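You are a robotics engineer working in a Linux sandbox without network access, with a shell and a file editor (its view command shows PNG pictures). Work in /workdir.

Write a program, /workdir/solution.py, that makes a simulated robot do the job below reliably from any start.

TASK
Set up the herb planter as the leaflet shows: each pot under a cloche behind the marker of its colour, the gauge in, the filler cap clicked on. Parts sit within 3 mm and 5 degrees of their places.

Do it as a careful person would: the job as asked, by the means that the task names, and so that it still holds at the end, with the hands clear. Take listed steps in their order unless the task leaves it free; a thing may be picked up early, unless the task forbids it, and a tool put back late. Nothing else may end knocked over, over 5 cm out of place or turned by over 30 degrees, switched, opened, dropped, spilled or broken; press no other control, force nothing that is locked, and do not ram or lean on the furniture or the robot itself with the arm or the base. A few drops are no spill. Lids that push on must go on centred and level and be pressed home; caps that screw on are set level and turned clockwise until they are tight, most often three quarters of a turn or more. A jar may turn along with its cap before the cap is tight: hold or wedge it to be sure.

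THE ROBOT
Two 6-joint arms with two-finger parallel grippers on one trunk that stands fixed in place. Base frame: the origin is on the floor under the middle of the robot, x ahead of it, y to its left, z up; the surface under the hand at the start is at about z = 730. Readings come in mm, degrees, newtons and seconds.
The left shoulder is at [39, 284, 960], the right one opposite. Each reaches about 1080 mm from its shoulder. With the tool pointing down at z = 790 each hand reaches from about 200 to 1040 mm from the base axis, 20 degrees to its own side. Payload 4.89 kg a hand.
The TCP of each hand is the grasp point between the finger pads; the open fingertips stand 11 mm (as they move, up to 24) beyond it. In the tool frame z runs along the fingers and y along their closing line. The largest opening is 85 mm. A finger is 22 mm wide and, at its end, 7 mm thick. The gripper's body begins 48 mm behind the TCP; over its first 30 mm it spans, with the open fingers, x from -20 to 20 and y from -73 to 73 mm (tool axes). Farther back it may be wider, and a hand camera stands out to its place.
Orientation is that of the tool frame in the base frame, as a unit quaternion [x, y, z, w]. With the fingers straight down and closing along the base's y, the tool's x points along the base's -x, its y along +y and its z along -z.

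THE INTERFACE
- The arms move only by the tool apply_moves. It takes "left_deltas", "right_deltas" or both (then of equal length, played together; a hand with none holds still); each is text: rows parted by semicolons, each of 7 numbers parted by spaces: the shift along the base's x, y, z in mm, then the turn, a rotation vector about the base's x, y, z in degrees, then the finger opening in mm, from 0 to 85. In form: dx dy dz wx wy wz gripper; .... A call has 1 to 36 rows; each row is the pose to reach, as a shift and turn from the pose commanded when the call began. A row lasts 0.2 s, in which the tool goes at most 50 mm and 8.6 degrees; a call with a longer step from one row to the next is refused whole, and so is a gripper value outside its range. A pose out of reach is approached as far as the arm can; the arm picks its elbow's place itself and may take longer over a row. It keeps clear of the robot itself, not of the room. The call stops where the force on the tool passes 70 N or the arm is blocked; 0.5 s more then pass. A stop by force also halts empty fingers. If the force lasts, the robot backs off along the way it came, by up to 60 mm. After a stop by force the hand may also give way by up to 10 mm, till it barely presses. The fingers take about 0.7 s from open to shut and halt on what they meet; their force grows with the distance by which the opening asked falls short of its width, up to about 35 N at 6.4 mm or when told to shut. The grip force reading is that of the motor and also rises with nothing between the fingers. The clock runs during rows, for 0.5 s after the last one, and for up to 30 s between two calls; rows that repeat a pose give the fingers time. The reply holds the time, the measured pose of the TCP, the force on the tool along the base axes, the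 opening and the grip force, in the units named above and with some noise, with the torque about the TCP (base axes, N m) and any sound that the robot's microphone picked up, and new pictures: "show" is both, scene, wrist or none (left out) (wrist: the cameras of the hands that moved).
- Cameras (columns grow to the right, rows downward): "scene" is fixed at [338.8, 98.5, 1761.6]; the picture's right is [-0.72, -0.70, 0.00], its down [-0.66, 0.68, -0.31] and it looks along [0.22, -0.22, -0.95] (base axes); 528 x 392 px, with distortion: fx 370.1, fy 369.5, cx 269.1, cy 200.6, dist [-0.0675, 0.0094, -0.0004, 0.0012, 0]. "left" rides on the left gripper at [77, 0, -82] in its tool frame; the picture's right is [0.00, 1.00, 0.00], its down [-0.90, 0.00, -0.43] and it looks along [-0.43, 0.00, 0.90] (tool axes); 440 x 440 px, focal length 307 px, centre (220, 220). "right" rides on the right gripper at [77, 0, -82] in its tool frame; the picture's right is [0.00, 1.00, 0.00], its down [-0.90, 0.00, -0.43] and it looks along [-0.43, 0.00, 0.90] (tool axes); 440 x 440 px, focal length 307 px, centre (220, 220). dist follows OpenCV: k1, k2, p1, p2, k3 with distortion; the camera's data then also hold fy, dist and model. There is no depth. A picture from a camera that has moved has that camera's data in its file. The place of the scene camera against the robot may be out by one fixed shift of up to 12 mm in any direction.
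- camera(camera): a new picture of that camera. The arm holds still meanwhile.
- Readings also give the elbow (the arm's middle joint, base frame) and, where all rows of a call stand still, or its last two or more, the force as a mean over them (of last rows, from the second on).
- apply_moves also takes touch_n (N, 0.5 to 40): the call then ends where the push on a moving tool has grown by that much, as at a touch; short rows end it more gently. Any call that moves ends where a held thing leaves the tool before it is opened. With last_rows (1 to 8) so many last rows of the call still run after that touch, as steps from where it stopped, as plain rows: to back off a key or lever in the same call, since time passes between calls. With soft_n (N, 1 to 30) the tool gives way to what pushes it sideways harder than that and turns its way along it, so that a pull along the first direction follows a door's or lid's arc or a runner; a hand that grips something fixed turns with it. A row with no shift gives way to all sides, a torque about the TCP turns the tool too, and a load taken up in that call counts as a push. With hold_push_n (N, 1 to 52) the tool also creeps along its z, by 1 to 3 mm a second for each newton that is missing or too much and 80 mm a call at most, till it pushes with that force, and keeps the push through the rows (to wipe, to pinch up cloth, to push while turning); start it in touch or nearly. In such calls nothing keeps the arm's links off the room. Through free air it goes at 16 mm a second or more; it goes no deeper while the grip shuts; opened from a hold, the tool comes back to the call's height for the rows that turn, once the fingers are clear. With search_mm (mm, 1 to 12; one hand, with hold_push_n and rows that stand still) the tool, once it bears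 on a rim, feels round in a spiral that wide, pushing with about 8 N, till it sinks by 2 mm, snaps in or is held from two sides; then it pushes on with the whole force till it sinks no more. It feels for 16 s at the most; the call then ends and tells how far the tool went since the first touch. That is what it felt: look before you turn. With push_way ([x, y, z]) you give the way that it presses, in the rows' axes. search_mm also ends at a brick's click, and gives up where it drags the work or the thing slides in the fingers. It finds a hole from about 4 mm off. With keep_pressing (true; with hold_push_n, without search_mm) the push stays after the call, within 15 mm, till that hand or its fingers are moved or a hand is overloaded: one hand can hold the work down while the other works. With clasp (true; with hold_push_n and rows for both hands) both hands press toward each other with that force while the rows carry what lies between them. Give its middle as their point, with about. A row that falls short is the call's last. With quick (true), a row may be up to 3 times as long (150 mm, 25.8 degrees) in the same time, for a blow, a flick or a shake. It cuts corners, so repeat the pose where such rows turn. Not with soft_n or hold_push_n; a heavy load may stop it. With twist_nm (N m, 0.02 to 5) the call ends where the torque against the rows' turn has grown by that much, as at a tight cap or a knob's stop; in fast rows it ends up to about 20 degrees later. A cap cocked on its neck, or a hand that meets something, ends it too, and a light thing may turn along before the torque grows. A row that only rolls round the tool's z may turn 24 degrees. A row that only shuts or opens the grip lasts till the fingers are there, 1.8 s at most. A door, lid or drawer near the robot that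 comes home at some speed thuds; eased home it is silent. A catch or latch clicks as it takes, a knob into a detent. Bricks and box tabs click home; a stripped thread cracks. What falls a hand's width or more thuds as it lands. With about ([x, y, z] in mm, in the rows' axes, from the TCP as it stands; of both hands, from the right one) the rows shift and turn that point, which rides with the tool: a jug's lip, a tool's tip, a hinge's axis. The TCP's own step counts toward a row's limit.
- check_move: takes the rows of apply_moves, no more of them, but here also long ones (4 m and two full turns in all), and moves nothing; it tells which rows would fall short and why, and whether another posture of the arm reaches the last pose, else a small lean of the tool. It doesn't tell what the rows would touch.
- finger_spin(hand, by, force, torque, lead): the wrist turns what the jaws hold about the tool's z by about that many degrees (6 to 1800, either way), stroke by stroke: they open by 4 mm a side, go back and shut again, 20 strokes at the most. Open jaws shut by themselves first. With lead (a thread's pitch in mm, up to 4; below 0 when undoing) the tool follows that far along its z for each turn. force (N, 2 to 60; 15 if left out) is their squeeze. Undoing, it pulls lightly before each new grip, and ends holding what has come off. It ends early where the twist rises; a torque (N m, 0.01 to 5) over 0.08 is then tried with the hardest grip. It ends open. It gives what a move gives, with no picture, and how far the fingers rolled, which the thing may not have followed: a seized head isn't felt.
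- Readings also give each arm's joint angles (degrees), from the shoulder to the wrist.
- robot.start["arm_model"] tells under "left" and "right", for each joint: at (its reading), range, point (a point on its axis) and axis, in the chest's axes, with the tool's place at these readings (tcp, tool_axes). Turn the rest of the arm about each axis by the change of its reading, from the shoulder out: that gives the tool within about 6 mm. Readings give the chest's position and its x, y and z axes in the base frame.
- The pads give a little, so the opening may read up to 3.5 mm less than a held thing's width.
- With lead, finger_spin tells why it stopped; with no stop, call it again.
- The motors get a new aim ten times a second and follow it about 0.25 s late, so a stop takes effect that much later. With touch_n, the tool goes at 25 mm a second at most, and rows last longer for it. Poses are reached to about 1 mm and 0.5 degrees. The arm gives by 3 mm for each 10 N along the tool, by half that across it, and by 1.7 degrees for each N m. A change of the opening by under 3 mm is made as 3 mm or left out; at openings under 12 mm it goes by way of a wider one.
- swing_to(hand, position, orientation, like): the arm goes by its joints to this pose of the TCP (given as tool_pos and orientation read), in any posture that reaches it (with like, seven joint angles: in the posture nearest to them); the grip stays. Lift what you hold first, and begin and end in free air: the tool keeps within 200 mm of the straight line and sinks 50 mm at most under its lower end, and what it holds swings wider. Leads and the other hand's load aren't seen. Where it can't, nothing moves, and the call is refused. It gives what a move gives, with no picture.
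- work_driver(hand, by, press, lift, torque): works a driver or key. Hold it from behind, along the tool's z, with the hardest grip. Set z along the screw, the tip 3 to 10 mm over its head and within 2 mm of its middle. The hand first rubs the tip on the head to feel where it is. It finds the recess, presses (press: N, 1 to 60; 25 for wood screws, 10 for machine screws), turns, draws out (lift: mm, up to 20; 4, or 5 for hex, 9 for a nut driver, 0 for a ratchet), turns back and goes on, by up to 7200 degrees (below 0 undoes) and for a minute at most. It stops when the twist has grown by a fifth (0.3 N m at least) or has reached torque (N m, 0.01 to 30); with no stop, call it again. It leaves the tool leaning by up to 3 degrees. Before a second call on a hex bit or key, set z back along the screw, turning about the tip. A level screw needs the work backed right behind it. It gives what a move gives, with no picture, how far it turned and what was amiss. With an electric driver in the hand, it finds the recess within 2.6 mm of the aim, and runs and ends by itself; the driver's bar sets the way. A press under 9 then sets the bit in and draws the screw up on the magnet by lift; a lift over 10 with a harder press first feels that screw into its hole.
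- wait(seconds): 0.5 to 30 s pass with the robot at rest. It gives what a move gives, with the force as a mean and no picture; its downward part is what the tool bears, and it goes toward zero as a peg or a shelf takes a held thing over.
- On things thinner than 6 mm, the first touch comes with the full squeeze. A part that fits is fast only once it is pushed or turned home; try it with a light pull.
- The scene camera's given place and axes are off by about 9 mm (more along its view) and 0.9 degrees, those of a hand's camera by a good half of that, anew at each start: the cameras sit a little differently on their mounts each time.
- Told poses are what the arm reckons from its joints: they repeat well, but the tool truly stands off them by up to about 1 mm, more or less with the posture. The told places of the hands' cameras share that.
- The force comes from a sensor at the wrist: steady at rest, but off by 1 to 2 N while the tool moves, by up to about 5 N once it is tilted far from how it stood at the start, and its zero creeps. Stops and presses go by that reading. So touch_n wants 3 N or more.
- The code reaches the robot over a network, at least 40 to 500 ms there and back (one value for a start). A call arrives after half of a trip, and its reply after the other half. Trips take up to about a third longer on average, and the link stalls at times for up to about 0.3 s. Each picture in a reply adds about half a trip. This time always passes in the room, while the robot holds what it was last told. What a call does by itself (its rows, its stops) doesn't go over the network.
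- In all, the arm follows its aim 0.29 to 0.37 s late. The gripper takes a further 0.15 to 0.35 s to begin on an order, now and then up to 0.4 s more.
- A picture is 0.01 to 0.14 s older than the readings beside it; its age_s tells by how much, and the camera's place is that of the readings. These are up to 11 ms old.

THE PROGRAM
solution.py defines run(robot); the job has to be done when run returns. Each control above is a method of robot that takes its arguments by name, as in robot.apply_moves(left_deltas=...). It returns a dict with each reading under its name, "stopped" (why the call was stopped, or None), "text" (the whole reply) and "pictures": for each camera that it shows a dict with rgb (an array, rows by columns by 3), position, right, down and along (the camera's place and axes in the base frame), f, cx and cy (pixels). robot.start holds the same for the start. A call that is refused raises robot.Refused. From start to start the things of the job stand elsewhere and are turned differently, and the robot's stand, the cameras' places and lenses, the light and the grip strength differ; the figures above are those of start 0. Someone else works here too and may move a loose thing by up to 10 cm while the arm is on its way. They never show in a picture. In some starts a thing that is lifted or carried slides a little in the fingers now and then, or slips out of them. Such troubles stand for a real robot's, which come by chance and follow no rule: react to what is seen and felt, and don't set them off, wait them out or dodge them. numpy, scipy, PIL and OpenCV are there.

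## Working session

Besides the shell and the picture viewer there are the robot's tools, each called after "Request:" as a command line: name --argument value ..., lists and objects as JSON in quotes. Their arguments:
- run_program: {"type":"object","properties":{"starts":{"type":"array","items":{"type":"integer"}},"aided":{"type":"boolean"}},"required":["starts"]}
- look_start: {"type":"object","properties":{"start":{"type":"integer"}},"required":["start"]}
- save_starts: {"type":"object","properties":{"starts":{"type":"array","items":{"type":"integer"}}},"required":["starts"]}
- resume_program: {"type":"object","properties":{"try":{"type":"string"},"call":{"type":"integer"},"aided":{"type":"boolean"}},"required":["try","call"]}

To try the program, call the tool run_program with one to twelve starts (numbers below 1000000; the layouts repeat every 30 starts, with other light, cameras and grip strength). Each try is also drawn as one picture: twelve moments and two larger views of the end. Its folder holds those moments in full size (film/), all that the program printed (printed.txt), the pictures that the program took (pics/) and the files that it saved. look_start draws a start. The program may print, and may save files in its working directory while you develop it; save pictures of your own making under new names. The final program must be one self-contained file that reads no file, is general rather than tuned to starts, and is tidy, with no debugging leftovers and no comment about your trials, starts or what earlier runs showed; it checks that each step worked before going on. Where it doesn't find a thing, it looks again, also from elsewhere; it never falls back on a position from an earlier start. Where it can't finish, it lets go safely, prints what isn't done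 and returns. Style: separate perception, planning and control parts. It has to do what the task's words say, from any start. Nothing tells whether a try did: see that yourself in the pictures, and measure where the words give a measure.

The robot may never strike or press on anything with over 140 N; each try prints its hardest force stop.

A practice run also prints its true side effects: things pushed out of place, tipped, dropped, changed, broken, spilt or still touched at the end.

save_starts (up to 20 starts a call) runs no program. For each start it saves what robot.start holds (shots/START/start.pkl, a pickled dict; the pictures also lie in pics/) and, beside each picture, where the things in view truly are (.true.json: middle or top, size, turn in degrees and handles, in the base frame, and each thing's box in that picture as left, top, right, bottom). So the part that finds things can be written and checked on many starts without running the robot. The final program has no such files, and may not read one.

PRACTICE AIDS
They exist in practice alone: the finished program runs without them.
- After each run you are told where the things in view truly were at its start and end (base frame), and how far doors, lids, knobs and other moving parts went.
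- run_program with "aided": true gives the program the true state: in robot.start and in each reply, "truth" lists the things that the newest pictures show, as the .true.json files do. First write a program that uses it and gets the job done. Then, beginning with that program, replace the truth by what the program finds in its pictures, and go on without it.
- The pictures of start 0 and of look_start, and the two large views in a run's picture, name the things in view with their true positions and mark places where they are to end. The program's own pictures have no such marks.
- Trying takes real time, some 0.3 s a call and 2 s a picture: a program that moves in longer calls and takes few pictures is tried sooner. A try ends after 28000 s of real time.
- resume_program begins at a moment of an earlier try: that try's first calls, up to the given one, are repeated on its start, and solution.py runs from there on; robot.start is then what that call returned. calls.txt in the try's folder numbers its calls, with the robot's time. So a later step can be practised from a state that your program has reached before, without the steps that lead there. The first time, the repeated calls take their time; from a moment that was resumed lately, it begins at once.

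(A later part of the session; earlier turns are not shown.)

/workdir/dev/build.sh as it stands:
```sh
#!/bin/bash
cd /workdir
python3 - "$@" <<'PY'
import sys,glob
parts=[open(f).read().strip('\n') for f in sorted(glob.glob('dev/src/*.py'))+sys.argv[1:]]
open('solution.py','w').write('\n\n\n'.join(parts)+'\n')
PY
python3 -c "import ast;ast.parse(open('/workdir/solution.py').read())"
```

Request:
run_program --starts '[202,207,211]' --aided true

```text
start 202: the program ran to its end; ended at 856 s after 533 calls; force stops 0; side effects: none; picture: runs/036_start202/film.png
truly, at the start (base frame, mm): planter trough middle [727.0, -253.0, 759.0], turned -128.0 degrees; planter deck middle [795.0, 0.0, 753.0], turned 0.0 degrees; red basil pot middle [909.0, -491.0, 768.0], turned 95.0 degrees; red basil marker middle [723.0, 122.0, 759.0], turned 0.0 degrees; cloche middle [700.0, -605.0, 778.0], turned -90.0 degrees; yellow chives pot middle [700.0, -495.0, 768.0], turned -90.0 degrees; yellow chives marker middle [768.0, 122.0, 759.0], turned 0.0 degrees; cloche middle [795.0, -605.0, 778.0], turned -90.0 degrees; blue parsley pot middle [795.0, -495.0, 768.0], turned -90.0 degrees; blue parsley marker middle [678.0, 122.0, 759.0], turned 0.0 degrees; cloche middle [890.0, -605.0, 778.0], turned -90.0 degrees; water gauge middle [835.0, 122.0, 783.0], turned -90.0 degrees; filler cap middle [905.0, 122.0, 748.0], turned -90.0 degrees; planter deck board middle [795.0, 50.0, 750.0], turned -90.0 degrees
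truly, at the end (base frame, mm): planter trough middle [500.0, -20.0, 759.0], turned -90.0 degrees; planter deck middle [499.0, -20.0, 794.0], turned -90.0 degrees; red basil pot middle [509.0, 72.0, 778.0], turned 124.0 degrees; red basil marker middle [457.0, 73.0, 811.0], turned -90.0 degrees; cloche middle [509.0, 72.0, 830.0], turned -32.0 degrees; yellow chives pot middle [509.0, -4.0, 778.0], turned -45.0 degrees; yellow chives marker middle [458.0, -3.0, 811.0], turned -90.0 degrees; blue parsley pot middle [509.0, -80.0, 778.0], turned -46.0 degrees; blue parsley marker middle [457.0, -80.0, 811.0], turned -90.0 degrees; water gauge middle [479.0, -137.0, 788.0], turned -105.0 degrees; filler cap middle [521.0, -137.0, 801.0], turned -120.0 degrees
The planter is set up.

start 207: the program ran to its end; ended at 931 s after 544 calls; force stops 0; side effects: none; picture: runs/036_start207/film.png
truly, at the start (base frame, mm): planter trough middle [762.0, -223.0, 759.0], turned -162.0 degrees; planter deck middle [795.0, 0.0, 753.0], turned 0.0 degrees; red basil pot middle [878.0, -516.0, 768.0], turned 41.0 degrees; red basil marker middle [723.0, 122.0, 759.0], turned 0.0 degrees; cloche middle [699.0, -598.0, 778.0], turned -91.0 degrees; yellow chives pot middle [701.0, -488.0, 768.0], turned -91.0 degrees; yellow chives marker middle [768.0, 122.0, 759.0], turned 0.0 degrees; cloche middle [794.0, -599.0, 778.0], turned -91.0 degrees; blue parsley pot middle [796.0, -489.0, 768.0], turned -91.0 degrees; blue parsley marker middle [678.0, 122.0, 759.0], turned 0.0 degrees; cloche middle [889.0, -600.0, 778.0], turned -91.0 degrees; water gauge middle [835.0, 122.0, 783.0], turned -90.0 degrees; filler cap middle [905.0, 122.0, 748.0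], turned -90.0 degrees; planter deck board middle [795.0, 50.0, 750.0], turned -90.0 degrees
truly, at the end (base frame, mm): planter trough middle [499.0, -19.0, 759.0], turned -90.0 degrees; planter deck middle [500.0, -19.0, 794.0], turned -90.0 degrees; red basil pot middle [509.0, 73.0, 778.0], turned 102.0 degrees; red basil marker middle [457.0, 73.0, 811.0], turned -90.0 degrees; cloche middle [509.0, 73.0, 830.0], turned -31.0 degrees; yellow chives pot middle [509.0, -3.0, 778.0], turned -46.0 degrees; yellow chives marker middle [458.0, -3.0, 811.0], turned -89.0 degrees; cloche middle [509.0, -3.0, 830.0], turned -31.0 degrees; blue parsley pot middle [510.0, -78.0, 778.0], turned -45.0 degrees; blue parsley marker middle [459.0, -79.0, 811.0], turned -90.0 degrees; cloche middle [510.0, -77.0, 830.0], turned -46.0 degrees; water gauge middle [481.0, -136.0, 788.0], turned -108.0 degrees; filler cap middle [523.0, -135.0, 801.0], turned -120.0 degrees
The planter is set up.

start 211: the program ran to its end; ended at 919 s after 591 calls; force stops 0; side effects: none; picture: runs/036_start211/film.png
truly, at the start (base frame, mm): planter trough middle [792.0, -223.0, 759.0], turned 142.0 degrees; planter deck middle [795.0, 50.0, 753.0], turned 0.0 degrees; red basil pot middle [879.0, -430.0, 768.0], turned -21.0 degrees; red basil marker middle [723.0, 172.0, 759.0], turned 0.0 degrees; cloche middle [700.0, -555.0, 778.0], turned -90.0 degrees; yellow chives pot middle [700.0, -445.0, 768.0], turned -90.0 degrees; yellow chives marker middle [768.0, 172.0, 759.0], turned 0.0 degrees; cloche middle [794.0, -543.0, 778.0], turned 136.0 degrees; blue parsley pot middle [795.0, -445.0, 768.0], turned -90.0 degrees; blue parsley marker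 middle [678.0, 172.0, 759.0], turned 0.0 degrees; cloche middle [890.0, -555.0, 778.0], turned -90.0 degrees; water gauge middle [835.0, 172.0, 783.0], turned -90.0 degrees; filler cap middle [909.0, 160.0, 748.0], turned 83.0 degrees; planter deck board middle [795.0, 100.0, 750.0], turned -90.0 degrees
truly, at the end (base frame, mm): planter trough middle [500.0, -21.0, 759.0], turned 90.0 degrees; planter deck middle [500.0, -21.0, 794.0], turned -90.0 degrees; red basil pot middle [510.0, 72.0, 778.0], turned 9.0 degrees; red basil marker middle [458.0, 72.0, 811.0], turned -91.0 degrees; cloche middle [510.0, 72.0, 830.0], turned -31.0 degrees; yellow chives pot middle [510.0, -4.0, 778.0], turned -45.0 degrees; yellow chives marker middle [458.0, -5.0, 811.0], turned -90.0 degrees; cloche middle [511.0, -4.0, 830.0], turned -166.0 degrees; blue parsley pot middle [510.0, -81.0, 778.0], turned -45.0 degrees; blue parsley marker middle [458.0, -80.0, 811.0], turned -91.0 degrees; cloche middle [510.0, -81.0, 830.0], turned -28.0 degrees; water gauge middle [479.0, -137.0, 788.0], turned -106.0 degrees; filler cap middle [521.0, -138.0, 801.0], turned 41.0 degrees
the deck: it slipped out of the fingers
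the filler cap: it slipped out of the fingers
The planter is set up.
```

```bash
cd /workdir; dev/build.sh; for r in runs/036_*; do echo == $r; cat $r/printed.txt | cut -c1-150; grep -h "covered\|NOTSUNK\|seat cloche\|seat the cloche\|SEAT? .*cloche" $r/log.txt | cut -c1-170 | head -14; done
```

```text
== runs/036_start202
The planter is set up.
[449 722s]    covered cloche 1 [0.4 0.4 2.6] F [-1.  -0.5  0.2]
[456 731s]    seat cloche 1 [115, 116] [ 0.  -0.6 -0.2] [-0.  0.  0.] 1.00/98/0.1 err [ 0.2  0.  -0.2]
[485 780s]    covered cloche 2 [-0.2  0.3  1. ] F [-0.3 -0.4 -0.3]
[492 789s]    seat cloche 2 [124, 125] [ 0.5 -0.4  0.3] [ 0. -0.  0.] 1.00/98/0.1 err [ 0.1 -0.3  0.3]
[521 836s]    covered cloche 3 [ 0.6 -0.8  2.1] F [-0.5 -0.9 -0.8]
[528 846s]    seat cloche 3 [133, 134] [0.9 1.  0.3] [ 0. -0. -0.] 1.00/98/0.1 err [ 0.6 -0.5  0.3]
[532 850s]    seat cloche 1 [135, 136] [-0.2 -0.3 -0.7] [ 0.  0. -0.] 0.95/94/0.2 err [ 0.8 -0.2 -0.7]
[532 850s]    seat cloche 2 [135, 136] [ 0.3 -0.3 -0.4] [0. 0. 0.] 1.00/99/0.2 err [ 0.5 -0.7 -0.4]
[532 850s]    seat cloche 3 [135, 136] [ 0.5  0.8 -0.2] [ 0.  0. -0.] 1.00/87/0.2 err [ 0.3 -0.8 -0.2]
== runs/036_start207
The planter is set up.
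[463 792s]    covered cloche 1 [ 0.9 -0.8  2. ] F [ 0.1 -0.6  0.4]
[470 802s]    seat cloche 1 [115, 116] [ 0.3  0.3 -0.5] [0. 0. 0.] 1.00/98/0.1 err [ 0.5  0.3 -0.5]
[499 853s]    covered cloche 2 [-0.5 -0.   2. ] F [-0.3  0.2 -0.2]
[506 863s]    seat cloche 2 [124, 125] [-0.1 -0.3 -0.9] [ 0. -0.  0.] 1.00/98/0.1 err [ 0.6  0.8 -0.9]
[532 909s]    covered cloche 3 [0.4 1.2 1.8] F [0.1 0.1 0.2]
[539 919s]    seat cloche 3 [133, 134] [-1.5 -0.3 -0.5] [ 0. -0. -0.] 1.00/98/0.1 err [ 0.2  0.5 -0.5]
[543 925s]    seat cloche 1 [135, 136] [ 0.7  0.1 -0.2] [0. 0. 0.] 0.96/95/0.2 err [ 0.5  0.2 -0.2]
[543 925s]    seat cloche 2 [135, 136] [ 0.2 -0.4 -0.3] [0. 0. 0.] 1.00/99/0.1 err [ 0.6  0.7 -0.4]
[543 925s]    seat cloche 3 [135, 136] [-1.6 -0.5 -0.2] [ 0. -0. -0.] 1.00/75/0.2 err [ 0.2  0.5 -0.2]
== runs/036_start211
the deck: it slipped out of the fingers
the filler cap: it slipped out of the fingers
The planter is set up.
[505 788s]    covered cloche 1 [-0.2  1.1  1.7] F [-0.2 -0.5 -0.5]
[512 796s]    seat cloche 1 [128, 129] [-0.5 -1.1  0. ] [0. 0. 0.] 0.99/97/0.1 err [-0.3  0.3  0. ]
[540 842s]    covered cloche 2 [ 0.3 -0.6  1.4] F [-0.2 -1.3 -0.3]
[547 851s]    seat cloche 2 [137, 138] [-0.5  0.9 -0.7] [ 0. -0.  0.] 0.99/97/0.1 err [ 0.3  0.4 -0.7]
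[579 900s]    covered cloche 3 [-0.2 -0.2  2.2] F [-0.6 -1.3 -0.6]
[586 908s]    seat cloche 3 [147, 148] [ 0.5  0.2 -0.9] [ 0. -0.  0.] 1.00/98/0.1 err [ 0.1  0.8 -0.9]
[590 913s]    seat cloche 1 [149, 150] [-1.1 -0.6 -1.3] [0. 0. 0.] 0.96/95/0.2 err [ 0.5  0.9 -1.3]
[590 913s]    seat cloche 2 [149, 150] [-0.5  1.2 -1.1] [ 0. -0.  0.] 1.00/99/0.2 err [ 0.8  0.3 -1.1]
[590 913s]    seat cloche 3 [149, 150] [ 0.4  0.2 -0.8] [0. 0. 0.] 0.99/88/0.2 err [ 0.1  0.4 -0.8]
```

```bash
cd /workdir && dev/build.sh && cp solution.py dev/final_v2.py && md5sum solution.py && diff dev/final_v1.py solution.py; grep -c "_log\|truth" solution.py
```

```text
a9a7b1db29ab5223f90b99b8f3b83104  solution.py
1982a1983
>     HOVER = 1.8
2035c2036
<         elif bears and self.offset[2] > 2.2 and kind is not CLOCHE:
---
>         elif bears and self.offset[2] > 2.2:
2039c2040,2045
<         return self.offset[2] < 0.4 * kind.entry and norm(self.offset[:2]) < (2.0 if kind is CLOCHE else 5.0)
---
>         return self.offset[2] < 0.4 * kind.entry and norm(self.offset[:2]) < 5.0
> 
>     def cover(self):
>         """Lowers a cloche over its pot till it all but stands, without pressing on the deck; tells whether it does."""
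>         self.arm.lower(self.offset[2] - self.HOVER, 1.0)
>         return self.watch() and self.offset[2] < 2 * self.HOVER and norm(self.offset[:2]) < 2.0
2051a2058
>         put_in = self.cover if self.thing.kind is CLOCHE else self.sink
2053c2060
<             if self.line_up() and self.sink():
---
>             if self.line_up() and put_in():
0
```

Request:
run_program --starts '[212,213,214,215,216,217,218,219,220,221,222,223]'

```text
start 212: the program ran to its end; ended at 1197 s after 624 calls; force stops 0; side effects: none; picture: runs/037_start212/film.png
truly, at the start (base frame, mm): planter trough middle [764.0, -174.0, 759.0], turned -175.0 degrees; planter deck middle [744.0, 53.0, 753.0], turned -6.0 degrees; red basil pot middle [890.0, -445.0, 768.0], turned -90.0 degrees; red basil marker middle [720.0, 186.0, 759.0], turned -2.0 degrees; cloche middle [690.0, -557.0, 778.0], turned -18.0 degrees; yellow chives pot middle [700.0, -445.0, 768.0], turned -90.0 degrees; yellow chives marker middle [765.0, 185.0, 759.0], turned -2.0 degrees; cloche middle [782.0, -553.0, 778.0], turned -90.0 degrees; blue parsley pot middle [788.0, -430.0, 768.0], turned 144.0 degrees; blue parsley marker middle [675.0, 188.0, 759.0], turned -2.0 degrees; cloche middle [890.0, -555.0, 778.0], turned -90.0 degrees; water gauge middle [832.0, 182.0, 783.0], turned -92.0 degrees; filler cap middle [902.0, 179.0, 748.0], turned -92.0 degrees; planter deck board middle [789.0, 112.0, 750.0], turned -92.0 degrees
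truly, at the end (base frame, mm): planter trough middle [499.0, -180.0, 759.0], turned 90.0 degrees; planter deck middle [500.0, -180.0, 794.0], turned -90.0 degrees; red basil pot middle [510.0, -88.0, 778.0], turned -61.0 degrees; red basil marker middle [458.0, -88.0, 811.0], turned -90.0 degrees; cloche middle [510.0, -89.0, 830.0], turned 26.0 degrees; yellow chives pot middle [510.0, -164.0, 778.0], turned 124.0 degrees; yellow chives marker middle [458.0, -164.0, 811.0], turned -90.0 degrees; cloche middle [510.0, -164.0, 830.0], turned -46.0 degrees; blue parsley pot middle [509.0, -241.0, 778.0], turned -171.0 degrees; blue parsley marker middle [458.0, -240.0, 811.0], turned -91.0 degrees; cloche middle [510.0, -240.0, 830.0], turned -61.0 degrees; water gauge middle [479.0, -297.0, 788.0], turned -108.0 degrees; filler cap middle [521.0, -297.0, 801.0], turned -122.0 degrees
the yellow pot: it slipped out of the fingers
the yellow pot: no hand can get at it
The planter is set up.

start 213: the program ran to its end; ended at 1029 s after 538 calls; force stops 0; side effects: none; picture: runs/037_start213/film.png
truly, at the start (base frame, mm): planter trough middle [711.0, -91.0, 759.0], turned -46.0 degrees; planter deck middle [792.0, 171.0, 753.0], turned -2.0 degrees; red basil pot middle [870.0, -331.0, 768.0], turned -73.0 degrees; red basil marker middle [724.0, 296.0, 759.0], turned -2.0 degrees; cloche middle [700.0, -455.0, 778.0], turned -90.0 degrees; yellow chives pot middle [700.0, -345.0, 768.0], turned -90.0 degrees; yellow chives marker middle [769.0, 294.0, 759.0], turned -2.0 degrees; cloche middle [795.0, -455.0, 778.0], turned -90.0 degrees; blue parsley pot middle [782.0, -338.0, 768.0], turned -173.0 degrees; blue parsley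 marker middle [679.0, 297.0, 759.0], turned -2.0 degrees; cloche middle [890.0, -455.0, 778.0], turned -90.0 degrees; water gauge middle [836.0, 292.0, 783.0], turned -92.0 degrees; filler cap middle [906.0, 290.0, 748.0], turned -92.0 degrees; planter deck board middle [793.0, 221.0, 750.0], turned -92.0 degrees
truly, at the end (base frame, mm): planter trough middle [499.0, -18.0, 759.0], turned -90.0 degrees; planter deck middle [499.0, -17.0, 794.0], turned -90.0 degrees; red basil pot middle [509.0, 75.0, 778.0], turned -44.0 degrees; red basil marker middle [457.0, 74.0, 811.0], turned -91.0 degrees; cloche middle [508.0, -77.0, 830.0], turned -61.0 degrees; yellow chives pot middle [508.0, -1.0, 778.0], turned -61.0 degrees; yellow chives marker middle [457.0, -1.0, 811.0], turned -90.0 degrees; cloche middle [509.0, 74.0, 830.0], turned -46.0 degrees; blue parsley pot middle [508.0, -77.0, 778.0], turned -128.0 degrees; blue parsley marker middle [456.0, -77.0, 811.0], turned -90.0 degrees; water gauge middle [477.0, -134.0, 788.0], turned -107.0 degrees; filler cap middle [520.0, -134.0, 801.0], turned -122.0 degrees
The planter is set up.

start 214: the program ran to its end; ended at 884 s after 563 calls; force stops 0; side effects: none; picture: runs/037_start214/film.png
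truly, at the start (base frame, mm): planter trough middle [721.0, -153.0, 759.0], turned -42.0 degrees; planter deck middle [763.0, 111.0, 753.0], turned 2.0 degrees; red basil pot middle [885.0, -420.0, 768.0], turned -96.0 degrees; red basil marker middle [723.0, 222.0, 759.0], turned 0.0 degrees; cloche middle [684.0, -509.0, 778.0], turned -96.0 degrees; yellow chives pot middle [696.0, -400.0, 768.0], turned -96.0 degrees; yellow chives marker middle [768.0, 222.0, 759.0], turned 0.0 degrees; cloche middle [778.0, -519.0, 778.0], turned -96.0 degrees; blue parsley pot middle [790.0, -410.0, 768.0], turned -96.0 degrees; blue parsley marker middle [678.0, 222.0, 759.0], turned 0.0 degrees; cloche middle [873.0, -530.0, 778.0], turned -96.0 degrees; water gauge middle [835.0, 222.0, 783.0], turned -90.0 degrees; filler cap middle [887.0, 222.0, 748.0], turned -94.0 degrees; planter deck board middle [795.0, 150.0, 750.0], turned -90.0 degrees; herb pot board middle [784.0, -465.0, 735.0], turned -96.0 degrees; leaflet middle [1060.0, -150.0, 863.0], turned -90.0 degrees
truly, at the end (base frame, mm): planter trough middle [500.0, -82.0, 759.0], turned -90.0 degrees; planter deck middle [499.0, -82.0, 794.0], turned -90.0 degrees; red basil pot middle [510.0, 9.0, 778.0], turned -67.0 degrees; red basil marker middle [457.0, 9.0, 811.0], turned -91.0 degrees; cloche middle [510.0, 9.0, 830.0], turned -52.0 degrees; yellow chives pot middle [509.0, -67.0, 778.0], turned -67.0 degrees; yellow chives marker middle [457.0, -67.0, 811.0], turned -91.0 degrees; cloche middle [509.0, -143.0, 830.0], turned -51.0 degrees; blue parsley pot middle [508.0, -143.0, 778.0], turned -52.0 degrees; blue parsley marker middle [457.0, -143.0, 811.0], turned -91.0 degrees; cloche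 middle [508.0, -67.0, 830.0], turned -36.0 degrees; water gauge middle [478.0, -199.0, 788.0], turned -106.0 degrees; filler cap middle [520.0, -199.0, 801.0], turned -124.0 degrees
cloche 1: it is not between the fingers
The planter is set up.

start 215: the program ran to its end; ended at 1031 s after 541 calls; force stops 0; side effects: none; picture: runs/037_start215/film.png
truly, at the start (base frame, mm): planter trough middle [609.0, -209.0, 759.0], turned 177.0 degrees; planter deck middle [695.0, 103.0, 753.0], turned 0.0 degrees; red basil pot middle [786.0, -402.0, 768.0], turned -92.0 degrees; red basil marker middle [624.0, 226.0, 759.0], turned 0.0 degrees; cloche middle [593.0, -506.0, 778.0], turned -92.0 degrees; yellow chives pot middle [596.0, -396.0, 768.0], turned -92.0 degrees; yellow chives marker middle [669.0, 225.0, 759.0], turned 0.0 degrees; cloche middle [688.0, -509.0, 778.0], turned -92.0 degrees; blue parsley pot middle [691.0, -399.0, 768.0], turned -92.0 degrees; blue parsley marker middle [579.0, 226.0, 759.0], turned 0.0 degrees; cloche middle [802.0, -510.0, 778.0], turned -38.0 degrees; water gauge middle [736.0, 225.0, 783.0], turned -90.0 degrees; filler cap middle [795.0, 232.0, 748.0], turned 147.0 degrees; planter deck board middle [696.0, 153.0, 750.0], turned -90.0 degrees; herb pot board middle [690.0, -454.0, 735.0], turned -92.0 degrees
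truly, at the end (base frame, mm): planter trough middle [419.0, -16.0, 759.0], turned 90.0 degrees; planter deck middle [420.0, -16.0, 794.0], turned -90.0 degrees; red basil pot middle [429.0, 75.0, 778.0], turned -61.0 degrees; red basil marker middle [378.0, 76.0, 811.0], turned -90.0 degrees; cloche middle [429.0, 75.0, 830.0], turned -17.0 degrees; yellow chives pot middle [430.0, -1.0, 778.0], turned -47.0 degrees; yellow chives marker middle [378.0, 0.0, 811.0], turned -90.0 degrees; cloche middle [431.0, 0.0, 830.0], turned -32.0 degrees; blue parsley pot middle [430.0, -77.0, 778.0], turned -47.0 degrees; blue parsley marker middle [378.0, -77.0, 811.0], turned -90.0 degrees; cloche middle [430.0, -77.0, 830.0], turned 8.0 degrees; water gauge middle [401.0, -133.0, 788.0], turned -105.0 degrees; filler cap middle [443.0, -133.0, 801.0], turned 58.0 degrees; herb pot board middle [690.0, -454.0, 735.0], turned -92.0 degrees
The planter is set up.

start 216: the program ran to its end; ended at 870 s after 546 calls; force stops 0; side effects: none; picture: runs/037_start216/film.png
truly, at the start (base frame, mm): planter trough middle [840.0, -153.0, 759.0], turned 114.0 degrees; planter deck middle [846.0, 99.0, 753.0], turned -1.0 degrees; red basil pot middle [940.0, -395.0, 768.0], turned -90.0 degrees; red basil marker middle [775.0, 221.0, 759.0], turned -1.0 degrees; cloche middle [759.0, -507.0, 778.0], turned -177.0 degrees; yellow chives pot middle [750.0, -395.0, 768.0], turned -90.0 degrees; yellow chives marker middle [820.0, 221.0, 759.0], turned -1.0 degrees; cloche middle [845.0, -505.0, 778.0], turned -90.0 degrees; blue parsley pot middle [858.0, -399.0, 768.0], turned 33.0 degrees; blue parsley marker middle [730.0, 222.0, 759.0],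 turned -1.0 degrees; cloche middle [940.0, -505.0, 778.0], turned -90.0 degrees; water gauge middle [887.0, 220.0, 783.0], turned -91.0 degrees; filler cap middle [957.0, 219.0, 748.0], turned -91.0 degrees; planter deck board middle [847.0, 149.0, 750.0], turned -91.0 degrees
truly, at the end (base frame, mm): planter trough middle [551.0, -19.0, 759.0], turned -90.0 degrees; planter deck middle [551.0, -19.0, 794.0], turned -90.0 degrees; red basil pot middle [562.0, 72.0, 778.0], turned -60.0 degrees; red basil marker middle [510.0, 73.0, 811.0], turned -90.0 degrees; cloche middle [563.0, 72.0, 830.0], turned -131.0 degrees; yellow chives pot middle [562.0, -3.0, 778.0], turned -45.0 degrees; yellow chives marker middle [510.0, -3.0, 811.0], turned -90.0 degrees; cloche middle [563.0, -3.0, 830.0], turned -45.0 degrees; blue parsley pot middle [561.0, -79.0, 778.0], turned 78.0 degrees; blue parsley marker middle [509.0, -79.0, 811.0], turned -90.0 degrees; cloche middle [562.0, -78.0, 830.0], turned -60.0 degrees; water gauge middle [531.0, -136.0, 788.0], turned -121.0 degrees; filler cap middle [573.0, -136.0, 801.0], turned -106.0 degrees
The planter is set up.

start 217: the program ran to its end; ended at 949 s after 604 calls; force stops 0; side effects: none; picture: runs/037_start217/film.png
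truly, at the start (base frame, mm): planter trough middle [691.0, -254.0, 759.0], turned 137.0 degrees; planter deck middle [695.0, 0.0, 753.0], turned 0.0 degrees; red basil pot middle [790.0, -495.0, 768.0], turned -90.0 degrees; red basil marker middle [623.0, 122.0, 759.0], turned 0.0 degrees; cloche middle [600.0, -605.0, 778.0], turned -90.0 degrees; yellow chives pot middle [600.0, -495.0, 768.0], turned -90.0 degrees; yellow chives marker middle [668.0, 122.0, 759.0], turned 0.0 degrees; cloche middle [695.0, -605.0, 778.0], turned -90.0 degrees; blue parsley pot middle [709.0, -498.0, 768.0], turned -11.0 degrees; blue parsley marker middle [578.0, 122.0, 759.0], turned 0.0 degrees; cloche middle [790.0, -605.0, 778.0], turned -90.0 degrees; water gauge middle [735.0, 122.0, 783.0], turned -90.0 degrees; filler cap middle [823.0, 138.0, 748.0], turned -2.0 degrees; leaflet middle [960.0, -250.0, 863.0], turned -90.0 degrees; planter deck board middle [695.0, 50.0, 750.0], turned -90.0 degrees; herb pot board middle [695.0, -550.0, 735.0], turned -90.0 degrees
truly, at the end (base frame, mm): planter trough middle [420.0, -20.0, 759.0], turned 90.0 degrees; planter deck middle [420.0, -19.0, 794.0], turned -90.0 degrees; red basil pot middle [431.0, 73.0, 778.0], turned -53.0 degrees; red basil marker middle [379.0, 74.0, 811.0], turned -91.0 degrees; yellow chives pot middle [430.0, -3.0, 778.0], turned -46.0 degrees; yellow chives marker middle [378.0, -2.0, 811.0], turned -90.0 degrees; cloche middle [431.0, 73.0, 830.0], turned -124.0 degrees; blue parsley pot middle [430.0, -79.0, 778.0], turned 34.0 degrees; blue parsley marker middle [377.0, -78.0, 811.0], turned -91.0 degrees; cloche middle [430.0, -79.0, 830.0], turned -31.0 degrees; water gauge middle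 [399.0, -135.0, 788.0], turned -90.0 degrees; filler cap middle [441.0, -136.0, 801.0], turned -31.0 degrees; herb pot board middle [695.0, -550.0, 735.0], turned -90.0 degrees
the blue marker: it slipped out of the fingers
cloche 1: it slipped out of the fingers
The planter is set up.

start 218: the program ran to its end; ended at 889 s after 551 calls; force stops 0; side effects: none; picture: runs/037_start218/film.png
truly, at the start (base frame, mm): planter trough middle [594.0, -152.0, 759.0], turned -42.0 degrees; planter deck middle [695.0, 100.0, 753.0], turned 0.0 degrees; red basil pot middle [790.0, -395.0, 768.0], turned -90.0 degrees; red basil marker middle [623.0, 222.0, 759.0], turned 0.0 degrees; cloche middle [600.0, -505.0, 778.0], turned -90.0 degrees; yellow chives pot middle [600.0, -395.0, 768.0], turned -90.0 degrees; yellow chives marker middle [668.0, 222.0, 759.0], turned 0.0 degrees; cloche middle [695.0, -505.0, 778.0], turned -90.0 degrees; blue parsley pot middle [695.0, -395.0, 768.0], turned -90.0 degrees; blue parsley marker middle [578.0, 222.0, 759.0], turned 0.0 degrees; cloche middle [790.0, -505.0, 778.0], turned -90.0 degrees; water gauge middle [735.0, 222.0, 783.0], turned -90.0 degrees; filler cap middle [805.0, 222.0, 748.0], turned -90.0 degrees; leaflet middle [960.0, -150.0, 863.0], turned -90.0 degrees; planter deck board middle [695.0, 150.0, 750.0], turned -90.0 degrees; herb pot board middle [695.0, -450.0, 735.0], turned -90.0 degrees
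truly, at the end (base frame, mm): planter trough middle [419.0, -22.0, 759.0], turned -90.0 degrees; planter deck middle [420.0, -21.0, 794.0], turned -90.0 degrees; red basil pot middle [431.0, 71.0, 778.0], turned -60.0 degrees; red basil marker middle [378.0, 71.0, 811.0], turned -91.0 degrees; cloche middle [430.0, -5.0, 830.0], turned -31.0 degrees; yellow chives pot middle [430.0, -6.0, 778.0], turned -60.0 degrees; yellow chives marker middle [378.0, -5.0, 811.0], turned -91.0 degrees; blue parsley pot middle [429.0, -82.0, 778.0], turned -46.0 degrees; blue parsley marker middle [378.0, -82.0, 811.0], turned -91.0 degrees; water gauge middle [400.0, -138.0, 788.0], turned -105.0 degrees; filler cap middle [442.0, -139.0, 801.0], turned -105.0 degrees; herb pot board middle [695.0, -450.0, 735.0], turned -90.0 degrees
The planter is set up.

start 219: the program ran to its end; ended at 876 s after 543 calls; force stops 0; side effects: none; picture: runs/037_start219/film.png
truly, at the start (base frame, mm): planter trough middle [679.0, -158.0, 759.0], turned 101.0 degrees; planter deck middle [745.0, 100.0, 753.0], turned 0.0 degrees; red basil pot middle [840.0, -395.0, 768.0], turned -90.0 degrees; red basil marker middle [673.0, 222.0, 759.0], turned 0.0 degrees; cloche middle [650.0, -505.0, 778.0], turned -90.0 degrees; yellow chives pot middle [650.0, -395.0, 768.0], turned -90.0 degrees; yellow chives marker middle [718.0, 222.0, 759.0], turned 0.0 degrees; cloche middle [746.0, -488.0, 778.0], turned -135.0 degrees; blue parsley pot middle [745.0, -395.0, 768.0], turned -90.0 degrees; blue parsley marker middle [628.0, 222.0, 759.0], turned 0.0 degrees; cloche middle [840.0, -505.0, 778.0], turned -90.0 degrees; water gauge middle [785.0, 222.0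, 783.0], turned -90.0 degrees; filler cap middle [852.0, 203.0, 748.0], turned -176.0 degrees; planter deck board middle [745.0, 150.0, 750.0], turned -90.0 degrees
truly, at the end (base frame, mm): planter trough middle [451.0, -21.0, 759.0], turned -90.0 degrees; planter deck middle [450.0, -21.0, 794.0], turned -90.0 degrees; red basil pot middle [460.0, 71.0, 778.0], turned -106.0 degrees; red basil marker middle [408.0, 71.0, 811.0], turned -90.0 degrees; cloche middle [460.0, 70.0, 830.0], turned -31.0 degrees; yellow chives pot middle [460.0, -5.0, 778.0], turned -60.0 degrees; yellow chives marker middle [408.0, -4.0, 811.0], turned -90.0 degrees; cloche middle [461.0, -4.0, 830.0], turned -90.0 degrees; blue parsley pot middle [460.0, -81.0, 778.0], turned -45.0 degrees; blue parsley marker middle [409.0, -81.0, 811.0], turned -90.0 degrees; cloche middle [461.0, -80.0, 830.0], turned -44.0 degrees; water gauge middle [431.0, -137.0, 788.0], turned -105.0 degrees; filler cap middle [473.0, -137.0, 801.0], turned 124.0 degrees; herb pot board middle [745.0, -450.0, 735.0], turned -90.0 degrees
The planter is set up.

start 220: the program ran to its end; ended at 1130 s after 537 calls; force stops 0; side effects: none; picture: runs/037_start220/film.png
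truly, at the start (base frame, mm): planter trough middle [651.0, -111.0, 759.0], turned 12.0 degrees; planter deck middle [695.0, 150.0, 753.0], turned 0.0 degrees; red basil pot middle [793.0, -362.0, 768.0], turned 84.0 degrees; red basil marker middle [623.0, 272.0, 759.0], turned 0.0 degrees; yellow chives pot middle [600.0, -345.0, 768.0], turned -90.0 degrees; yellow chives marker middle [668.0, 272.0, 759.0], turned 0.0 degrees; cloche middle [695.0, -455.0, 778.0], turned -90.0 degrees; blue parsley pot middle [708.0, -335.0, 768.0], turned -124.0 degrees; blue parsley marker middle [578.0, 272.0, 759.0], turned 0.0 degrees; cloche middle [790.0, -455.0, 778.0], turned -90.0 degrees; water gauge middle [735.0, 272.0, 783.0], turned -90.0 degrees; filler cap middle [811.0, 253.0, 748.0], turned 85.0 degrees; herb pot board middle [695.0, -400.0, 735.0], turned -90.0 degrees; planter deck board middle [695.0, 200.0, 750.0], turned -90.0 degrees
truly, at the end (base frame, mm): planter trough middle [421.0, -21.0, 759.0], turned 91.0 degrees; planter deck middle [422.0, -20.0, 794.0], turned -89.0 degrees; red basil pot middle [431.0, 72.0, 778.0], turned 113.0 degrees; red basil marker middle [379.0, 71.0, 811.0], turned -89.0 degrees; cloche middle [430.0, 73.0, 830.0], turned -29.0 degrees; yellow chives pot middle [432.0, -4.0, 778.0], turned -60.0 degrees; yellow chives marker middle [380.0, -5.0, 811.0], turned -89.0 degrees; cloche middle [433.0, -80.0, 830.0], turned -45.0 degrees; blue parsley pot middle [433.0, -80.0, 778.0], turned -93.0 degrees; blue parsley marker middle [381.0, -81.0, 811.0], turned -90.0 degrees; cloche middle [432.0, -3.0, 830.0], turned -45.0 degrees; water gauge middle [403.0, -138.0, 788.0], turned -105.0 degrees; filler cap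 middle [445.0, -137.0, 801.0], turned 25.0 degrees; herb pot board middle [695.0, -400.0, 735.0], turned -90.0 degrees
The planter is set up.

start 221: the program ran to its end; ended at 873 s after 535 calls; force stops 0; side effects: none; picture: runs/037_start221/film.png
truly, at the start (base frame, mm): planter trough middle [817.0, -245.0, 759.0], turned -90.0 degrees; planter deck middle [845.0, 0.0, 753.0], turned 0.0 degrees; red basil pot middle [932.0, -507.0, 768.0], turned 92.0 degrees; red basil marker middle [773.0, 122.0, 759.0], turned 0.0 degrees; cloche middle [750.0, -605.0, 778.0], turned -90.0 degrees; yellow chives pot middle [750.0, -495.0, 768.0], turned -90.0 degrees; yellow chives marker middle [818.0, 122.0, 759.0], turned 0.0 degrees; cloche middle [845.0, -605.0, 778.0], turned -90.0 degrees; blue parsley pot middle [845.0, -495.0, 768.0], turned -90.0 degrees; blue parsley marker middle [728.0, 122.0, 759.0], turned 0.0 degrees; cloche middle [940.0, -605.0, 778.0], turned -90.0 degrees; water gauge middle [885.0, 122.0, 783.0], turned -90.0 degrees; filler cap middle [973.0, 104.0, 748.0], turned -137.0 degrees; planter deck board middle [845.0, 50.0, 750.0], turned -90.0 degrees
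truly, at the end (base frame, mm): planter trough middle [541.0, -16.0, 759.0], turned 90.0 degrees; planter deck middle [540.0, -16.0, 794.0], turned -90.0 degrees; red basil pot middle [552.0, 77.0, 778.0], turned 122.0 degrees; red basil marker middle [499.0, 77.0, 811.0], turned -90.0 degrees; cloche middle [552.0, 77.0, 830.0], turned -32.0 degrees; yellow chives pot middle [550.0, 0.0, 778.0], turned -45.0 degrees; yellow chives marker middle [498.0, 1.0, 811.0], turned -91.0 degrees; cloche middle [551.0, -75.0, 830.0], turned -46.0 degrees; blue parsley pot middle [550.0, -75.0, 778.0], turned -45.0 degrees; blue parsley marker middle [498.0, -75.0, 811.0], turned -90.0 degrees; cloche middle [551.0, 1.0, 830.0], turned -31.0 degrees; water gauge middle [520.0, -132.0, 788.0], turned -105.0 degrees; filler cap middle [562.0, -133.0, 801.0], turned 148.0 degrees
The planter is set up.

start 222: the program ran to its end; ended at 1040 s after 534 calls; force stops 0; side effects: none; picture: runs/037_start222/film.png
truly, at the start (base frame, mm): planter trough middle [725.0, -218.0, 759.0], turned -10.0 degrees; planter deck middle [716.0, -25.0, 753.0], turned -14.0 degrees; red basil pot middle [840.0, -495.0, 768.0], turned -90.0 degrees; red basil marker middle [670.0, 112.0, 759.0], turned 1.0 degrees; cloche middle [650.0, -605.0, 778.0], turned -90.0 degrees; yellow chives pot middle [647.0, -477.0, 768.0], turned -78.0 degrees; yellow chives marker middle [715.0, 113.0, 759.0], turned 1.0 degrees; cloche middle [745.0, -605.0, 778.0], turned -90.0 degrees; blue parsley pot middle [745.0, -495.0, 768.0], turned -90.0 degrees; blue parsley marker middle [625.0, 111.0, 759.0], turned 1.0 degrees; cloche middle [840.0, -605.0, 778.0], turned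 -90.0 degrees; water gauge middle [782.0, 114.0, 783.0], turned -89.0 degrees; filler cap middle [838.0, 122.0, 748.0], turned 142.0 degrees; planter deck board middle [744.0, 41.0, 750.0], turned -89.0 degrees
truly, at the end (base frame, mm): planter trough middle [440.0, -25.0, 759.0], turned -90.0 degrees; planter deck middle [441.0, -25.0, 794.0], turned -90.0 degrees; red basil pot middle [450.0, 67.0, 778.0], turned -60.0 degrees; red basil marker middle [399.0, 67.0, 811.0], turned -90.0 degrees; cloche middle [450.0, 67.0, 830.0], turned -31.0 degrees; yellow chives pot middle [451.0, -10.0, 778.0], turned -33.0 degrees; yellow chives marker middle [399.0, -9.0, 811.0], turned -90.0 degrees; cloche middle [452.0, -84.0, 830.0], turned -30.0 degrees; blue parsley pot middle [451.0, -85.0, 778.0], turned -45.0 degrees; blue parsley marker middle [399.0, -85.0, 811.0], turned -90.0 degrees; cloche middle [452.0, -10.0, 830.0], turned -31.0 degrees; water gauge middle [421.0, -142.0, 788.0], turned -89.0 degrees; filler cap middle [463.0, -142.0, 801.0], turned 112.0 degrees; herb pot board middle [745.0, -550.0, 735.0], turned -90.0 degrees
The planter is set up.

start 223: the program ran to its end; ended at 1164 s after 540 calls; force stops 0; side effects: none; picture: runs/037_start223/film.png
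truly, at the start (base frame, mm): planter trough middle [758.0, -251.0, 759.0], turned 69.0 degrees; planter deck middle [846.0, 7.0, 753.0], turned 1.0 degrees; red basil pot middle [940.0, -495.0, 768.0], turned -90.0 degrees; red basil marker middle [771.0, 128.0, 759.0], turned 1.0 degrees; cloche middle [750.0, -605.0, 778.0], turned -90.0 degrees; yellow chives pot middle [750.0, -495.0, 768.0], turned -90.0 degrees; yellow chives marker middle [816.0, 128.0, 759.0], turned 1.0 degrees; cloche middle [834.0, -596.0, 778.0], turned -9.0 degrees; blue parsley pot middle [838.0, -479.0, 768.0], turned -91.0 degrees; blue parsley marker middle [726.0, 127.0, 759.0], turned 1.0 degrees; cloche middle [940.0, -605.0, 778.0], turned -90.0 degrees; water gauge middle [883.0, 130.0, 783.0], turned -89.0 degrees; filler cap middle [953.0, 131.0, 748.0], turned -89.0 degrees; planter deck board middle [845.0, 57.0, 750.0], turned -89.0 degrees
truly, at the end (base frame, mm): planter trough middle [551.0, -19.0, 759.0], turned -90.0 degrees; planter deck middle [551.0, -19.0, 794.0], turned -91.0 degrees; red basil pot middle [562.0, 73.0, 778.0], turned -60.0 degrees; red basil marker middle [511.0, 73.0, 811.0], turned -91.0 degrees; cloche middle [563.0, 72.0, 830.0], turned -31.0 degrees; yellow chives pot middle [561.0, -4.0, 778.0], turned -61.0 degrees; yellow chives marker middle [510.0, -3.0, 811.0], turned -91.0 degrees; cloche middle [561.0, -4.0, 830.0], turned 52.0 degrees; blue parsley pot middle [561.0, -79.0, 778.0], turned -47.0 degrees; blue parsley marker middle [509.0, -79.0, 811.0], turned -90.0 degrees; cloche middle [561.0, -79.0, 830.0], turned -47.0 degrees; water gauge middle [530.0, -135.0, 788.0], turned -105.0 degrees; filler cap middle [572.0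, -136.0, 801.0], turned -104.0 degrees
The planter is set up.
```

```bash
cd /workdir && python3 - <<'E'
import cv2,numpy as np,glob,os
rows=[]
for k in (0,1):
    ims=[]
    for s in (213,217,218):
        fs=sorted(glob.glob(f'runs/037_start{s}/pics/*.png'),key=lambda f:int(os.path.basename(f).split('_')[0]))
        im=cv2.resize(cv2.imread(fs[-2+k]),(600,600),interpolation=cv2.INTER_CUBIC); cv2.putText(im,f'{s} {os.path.basename(fs[-2+k])}',(5,590),0,0.7,(255,255,255),2); ims.append(im)
    rows.append(np.hstack(ims))
cv2.imwrite('/tmp/a.png',np.vstack(rows))
E
```

```text
(no output)
```

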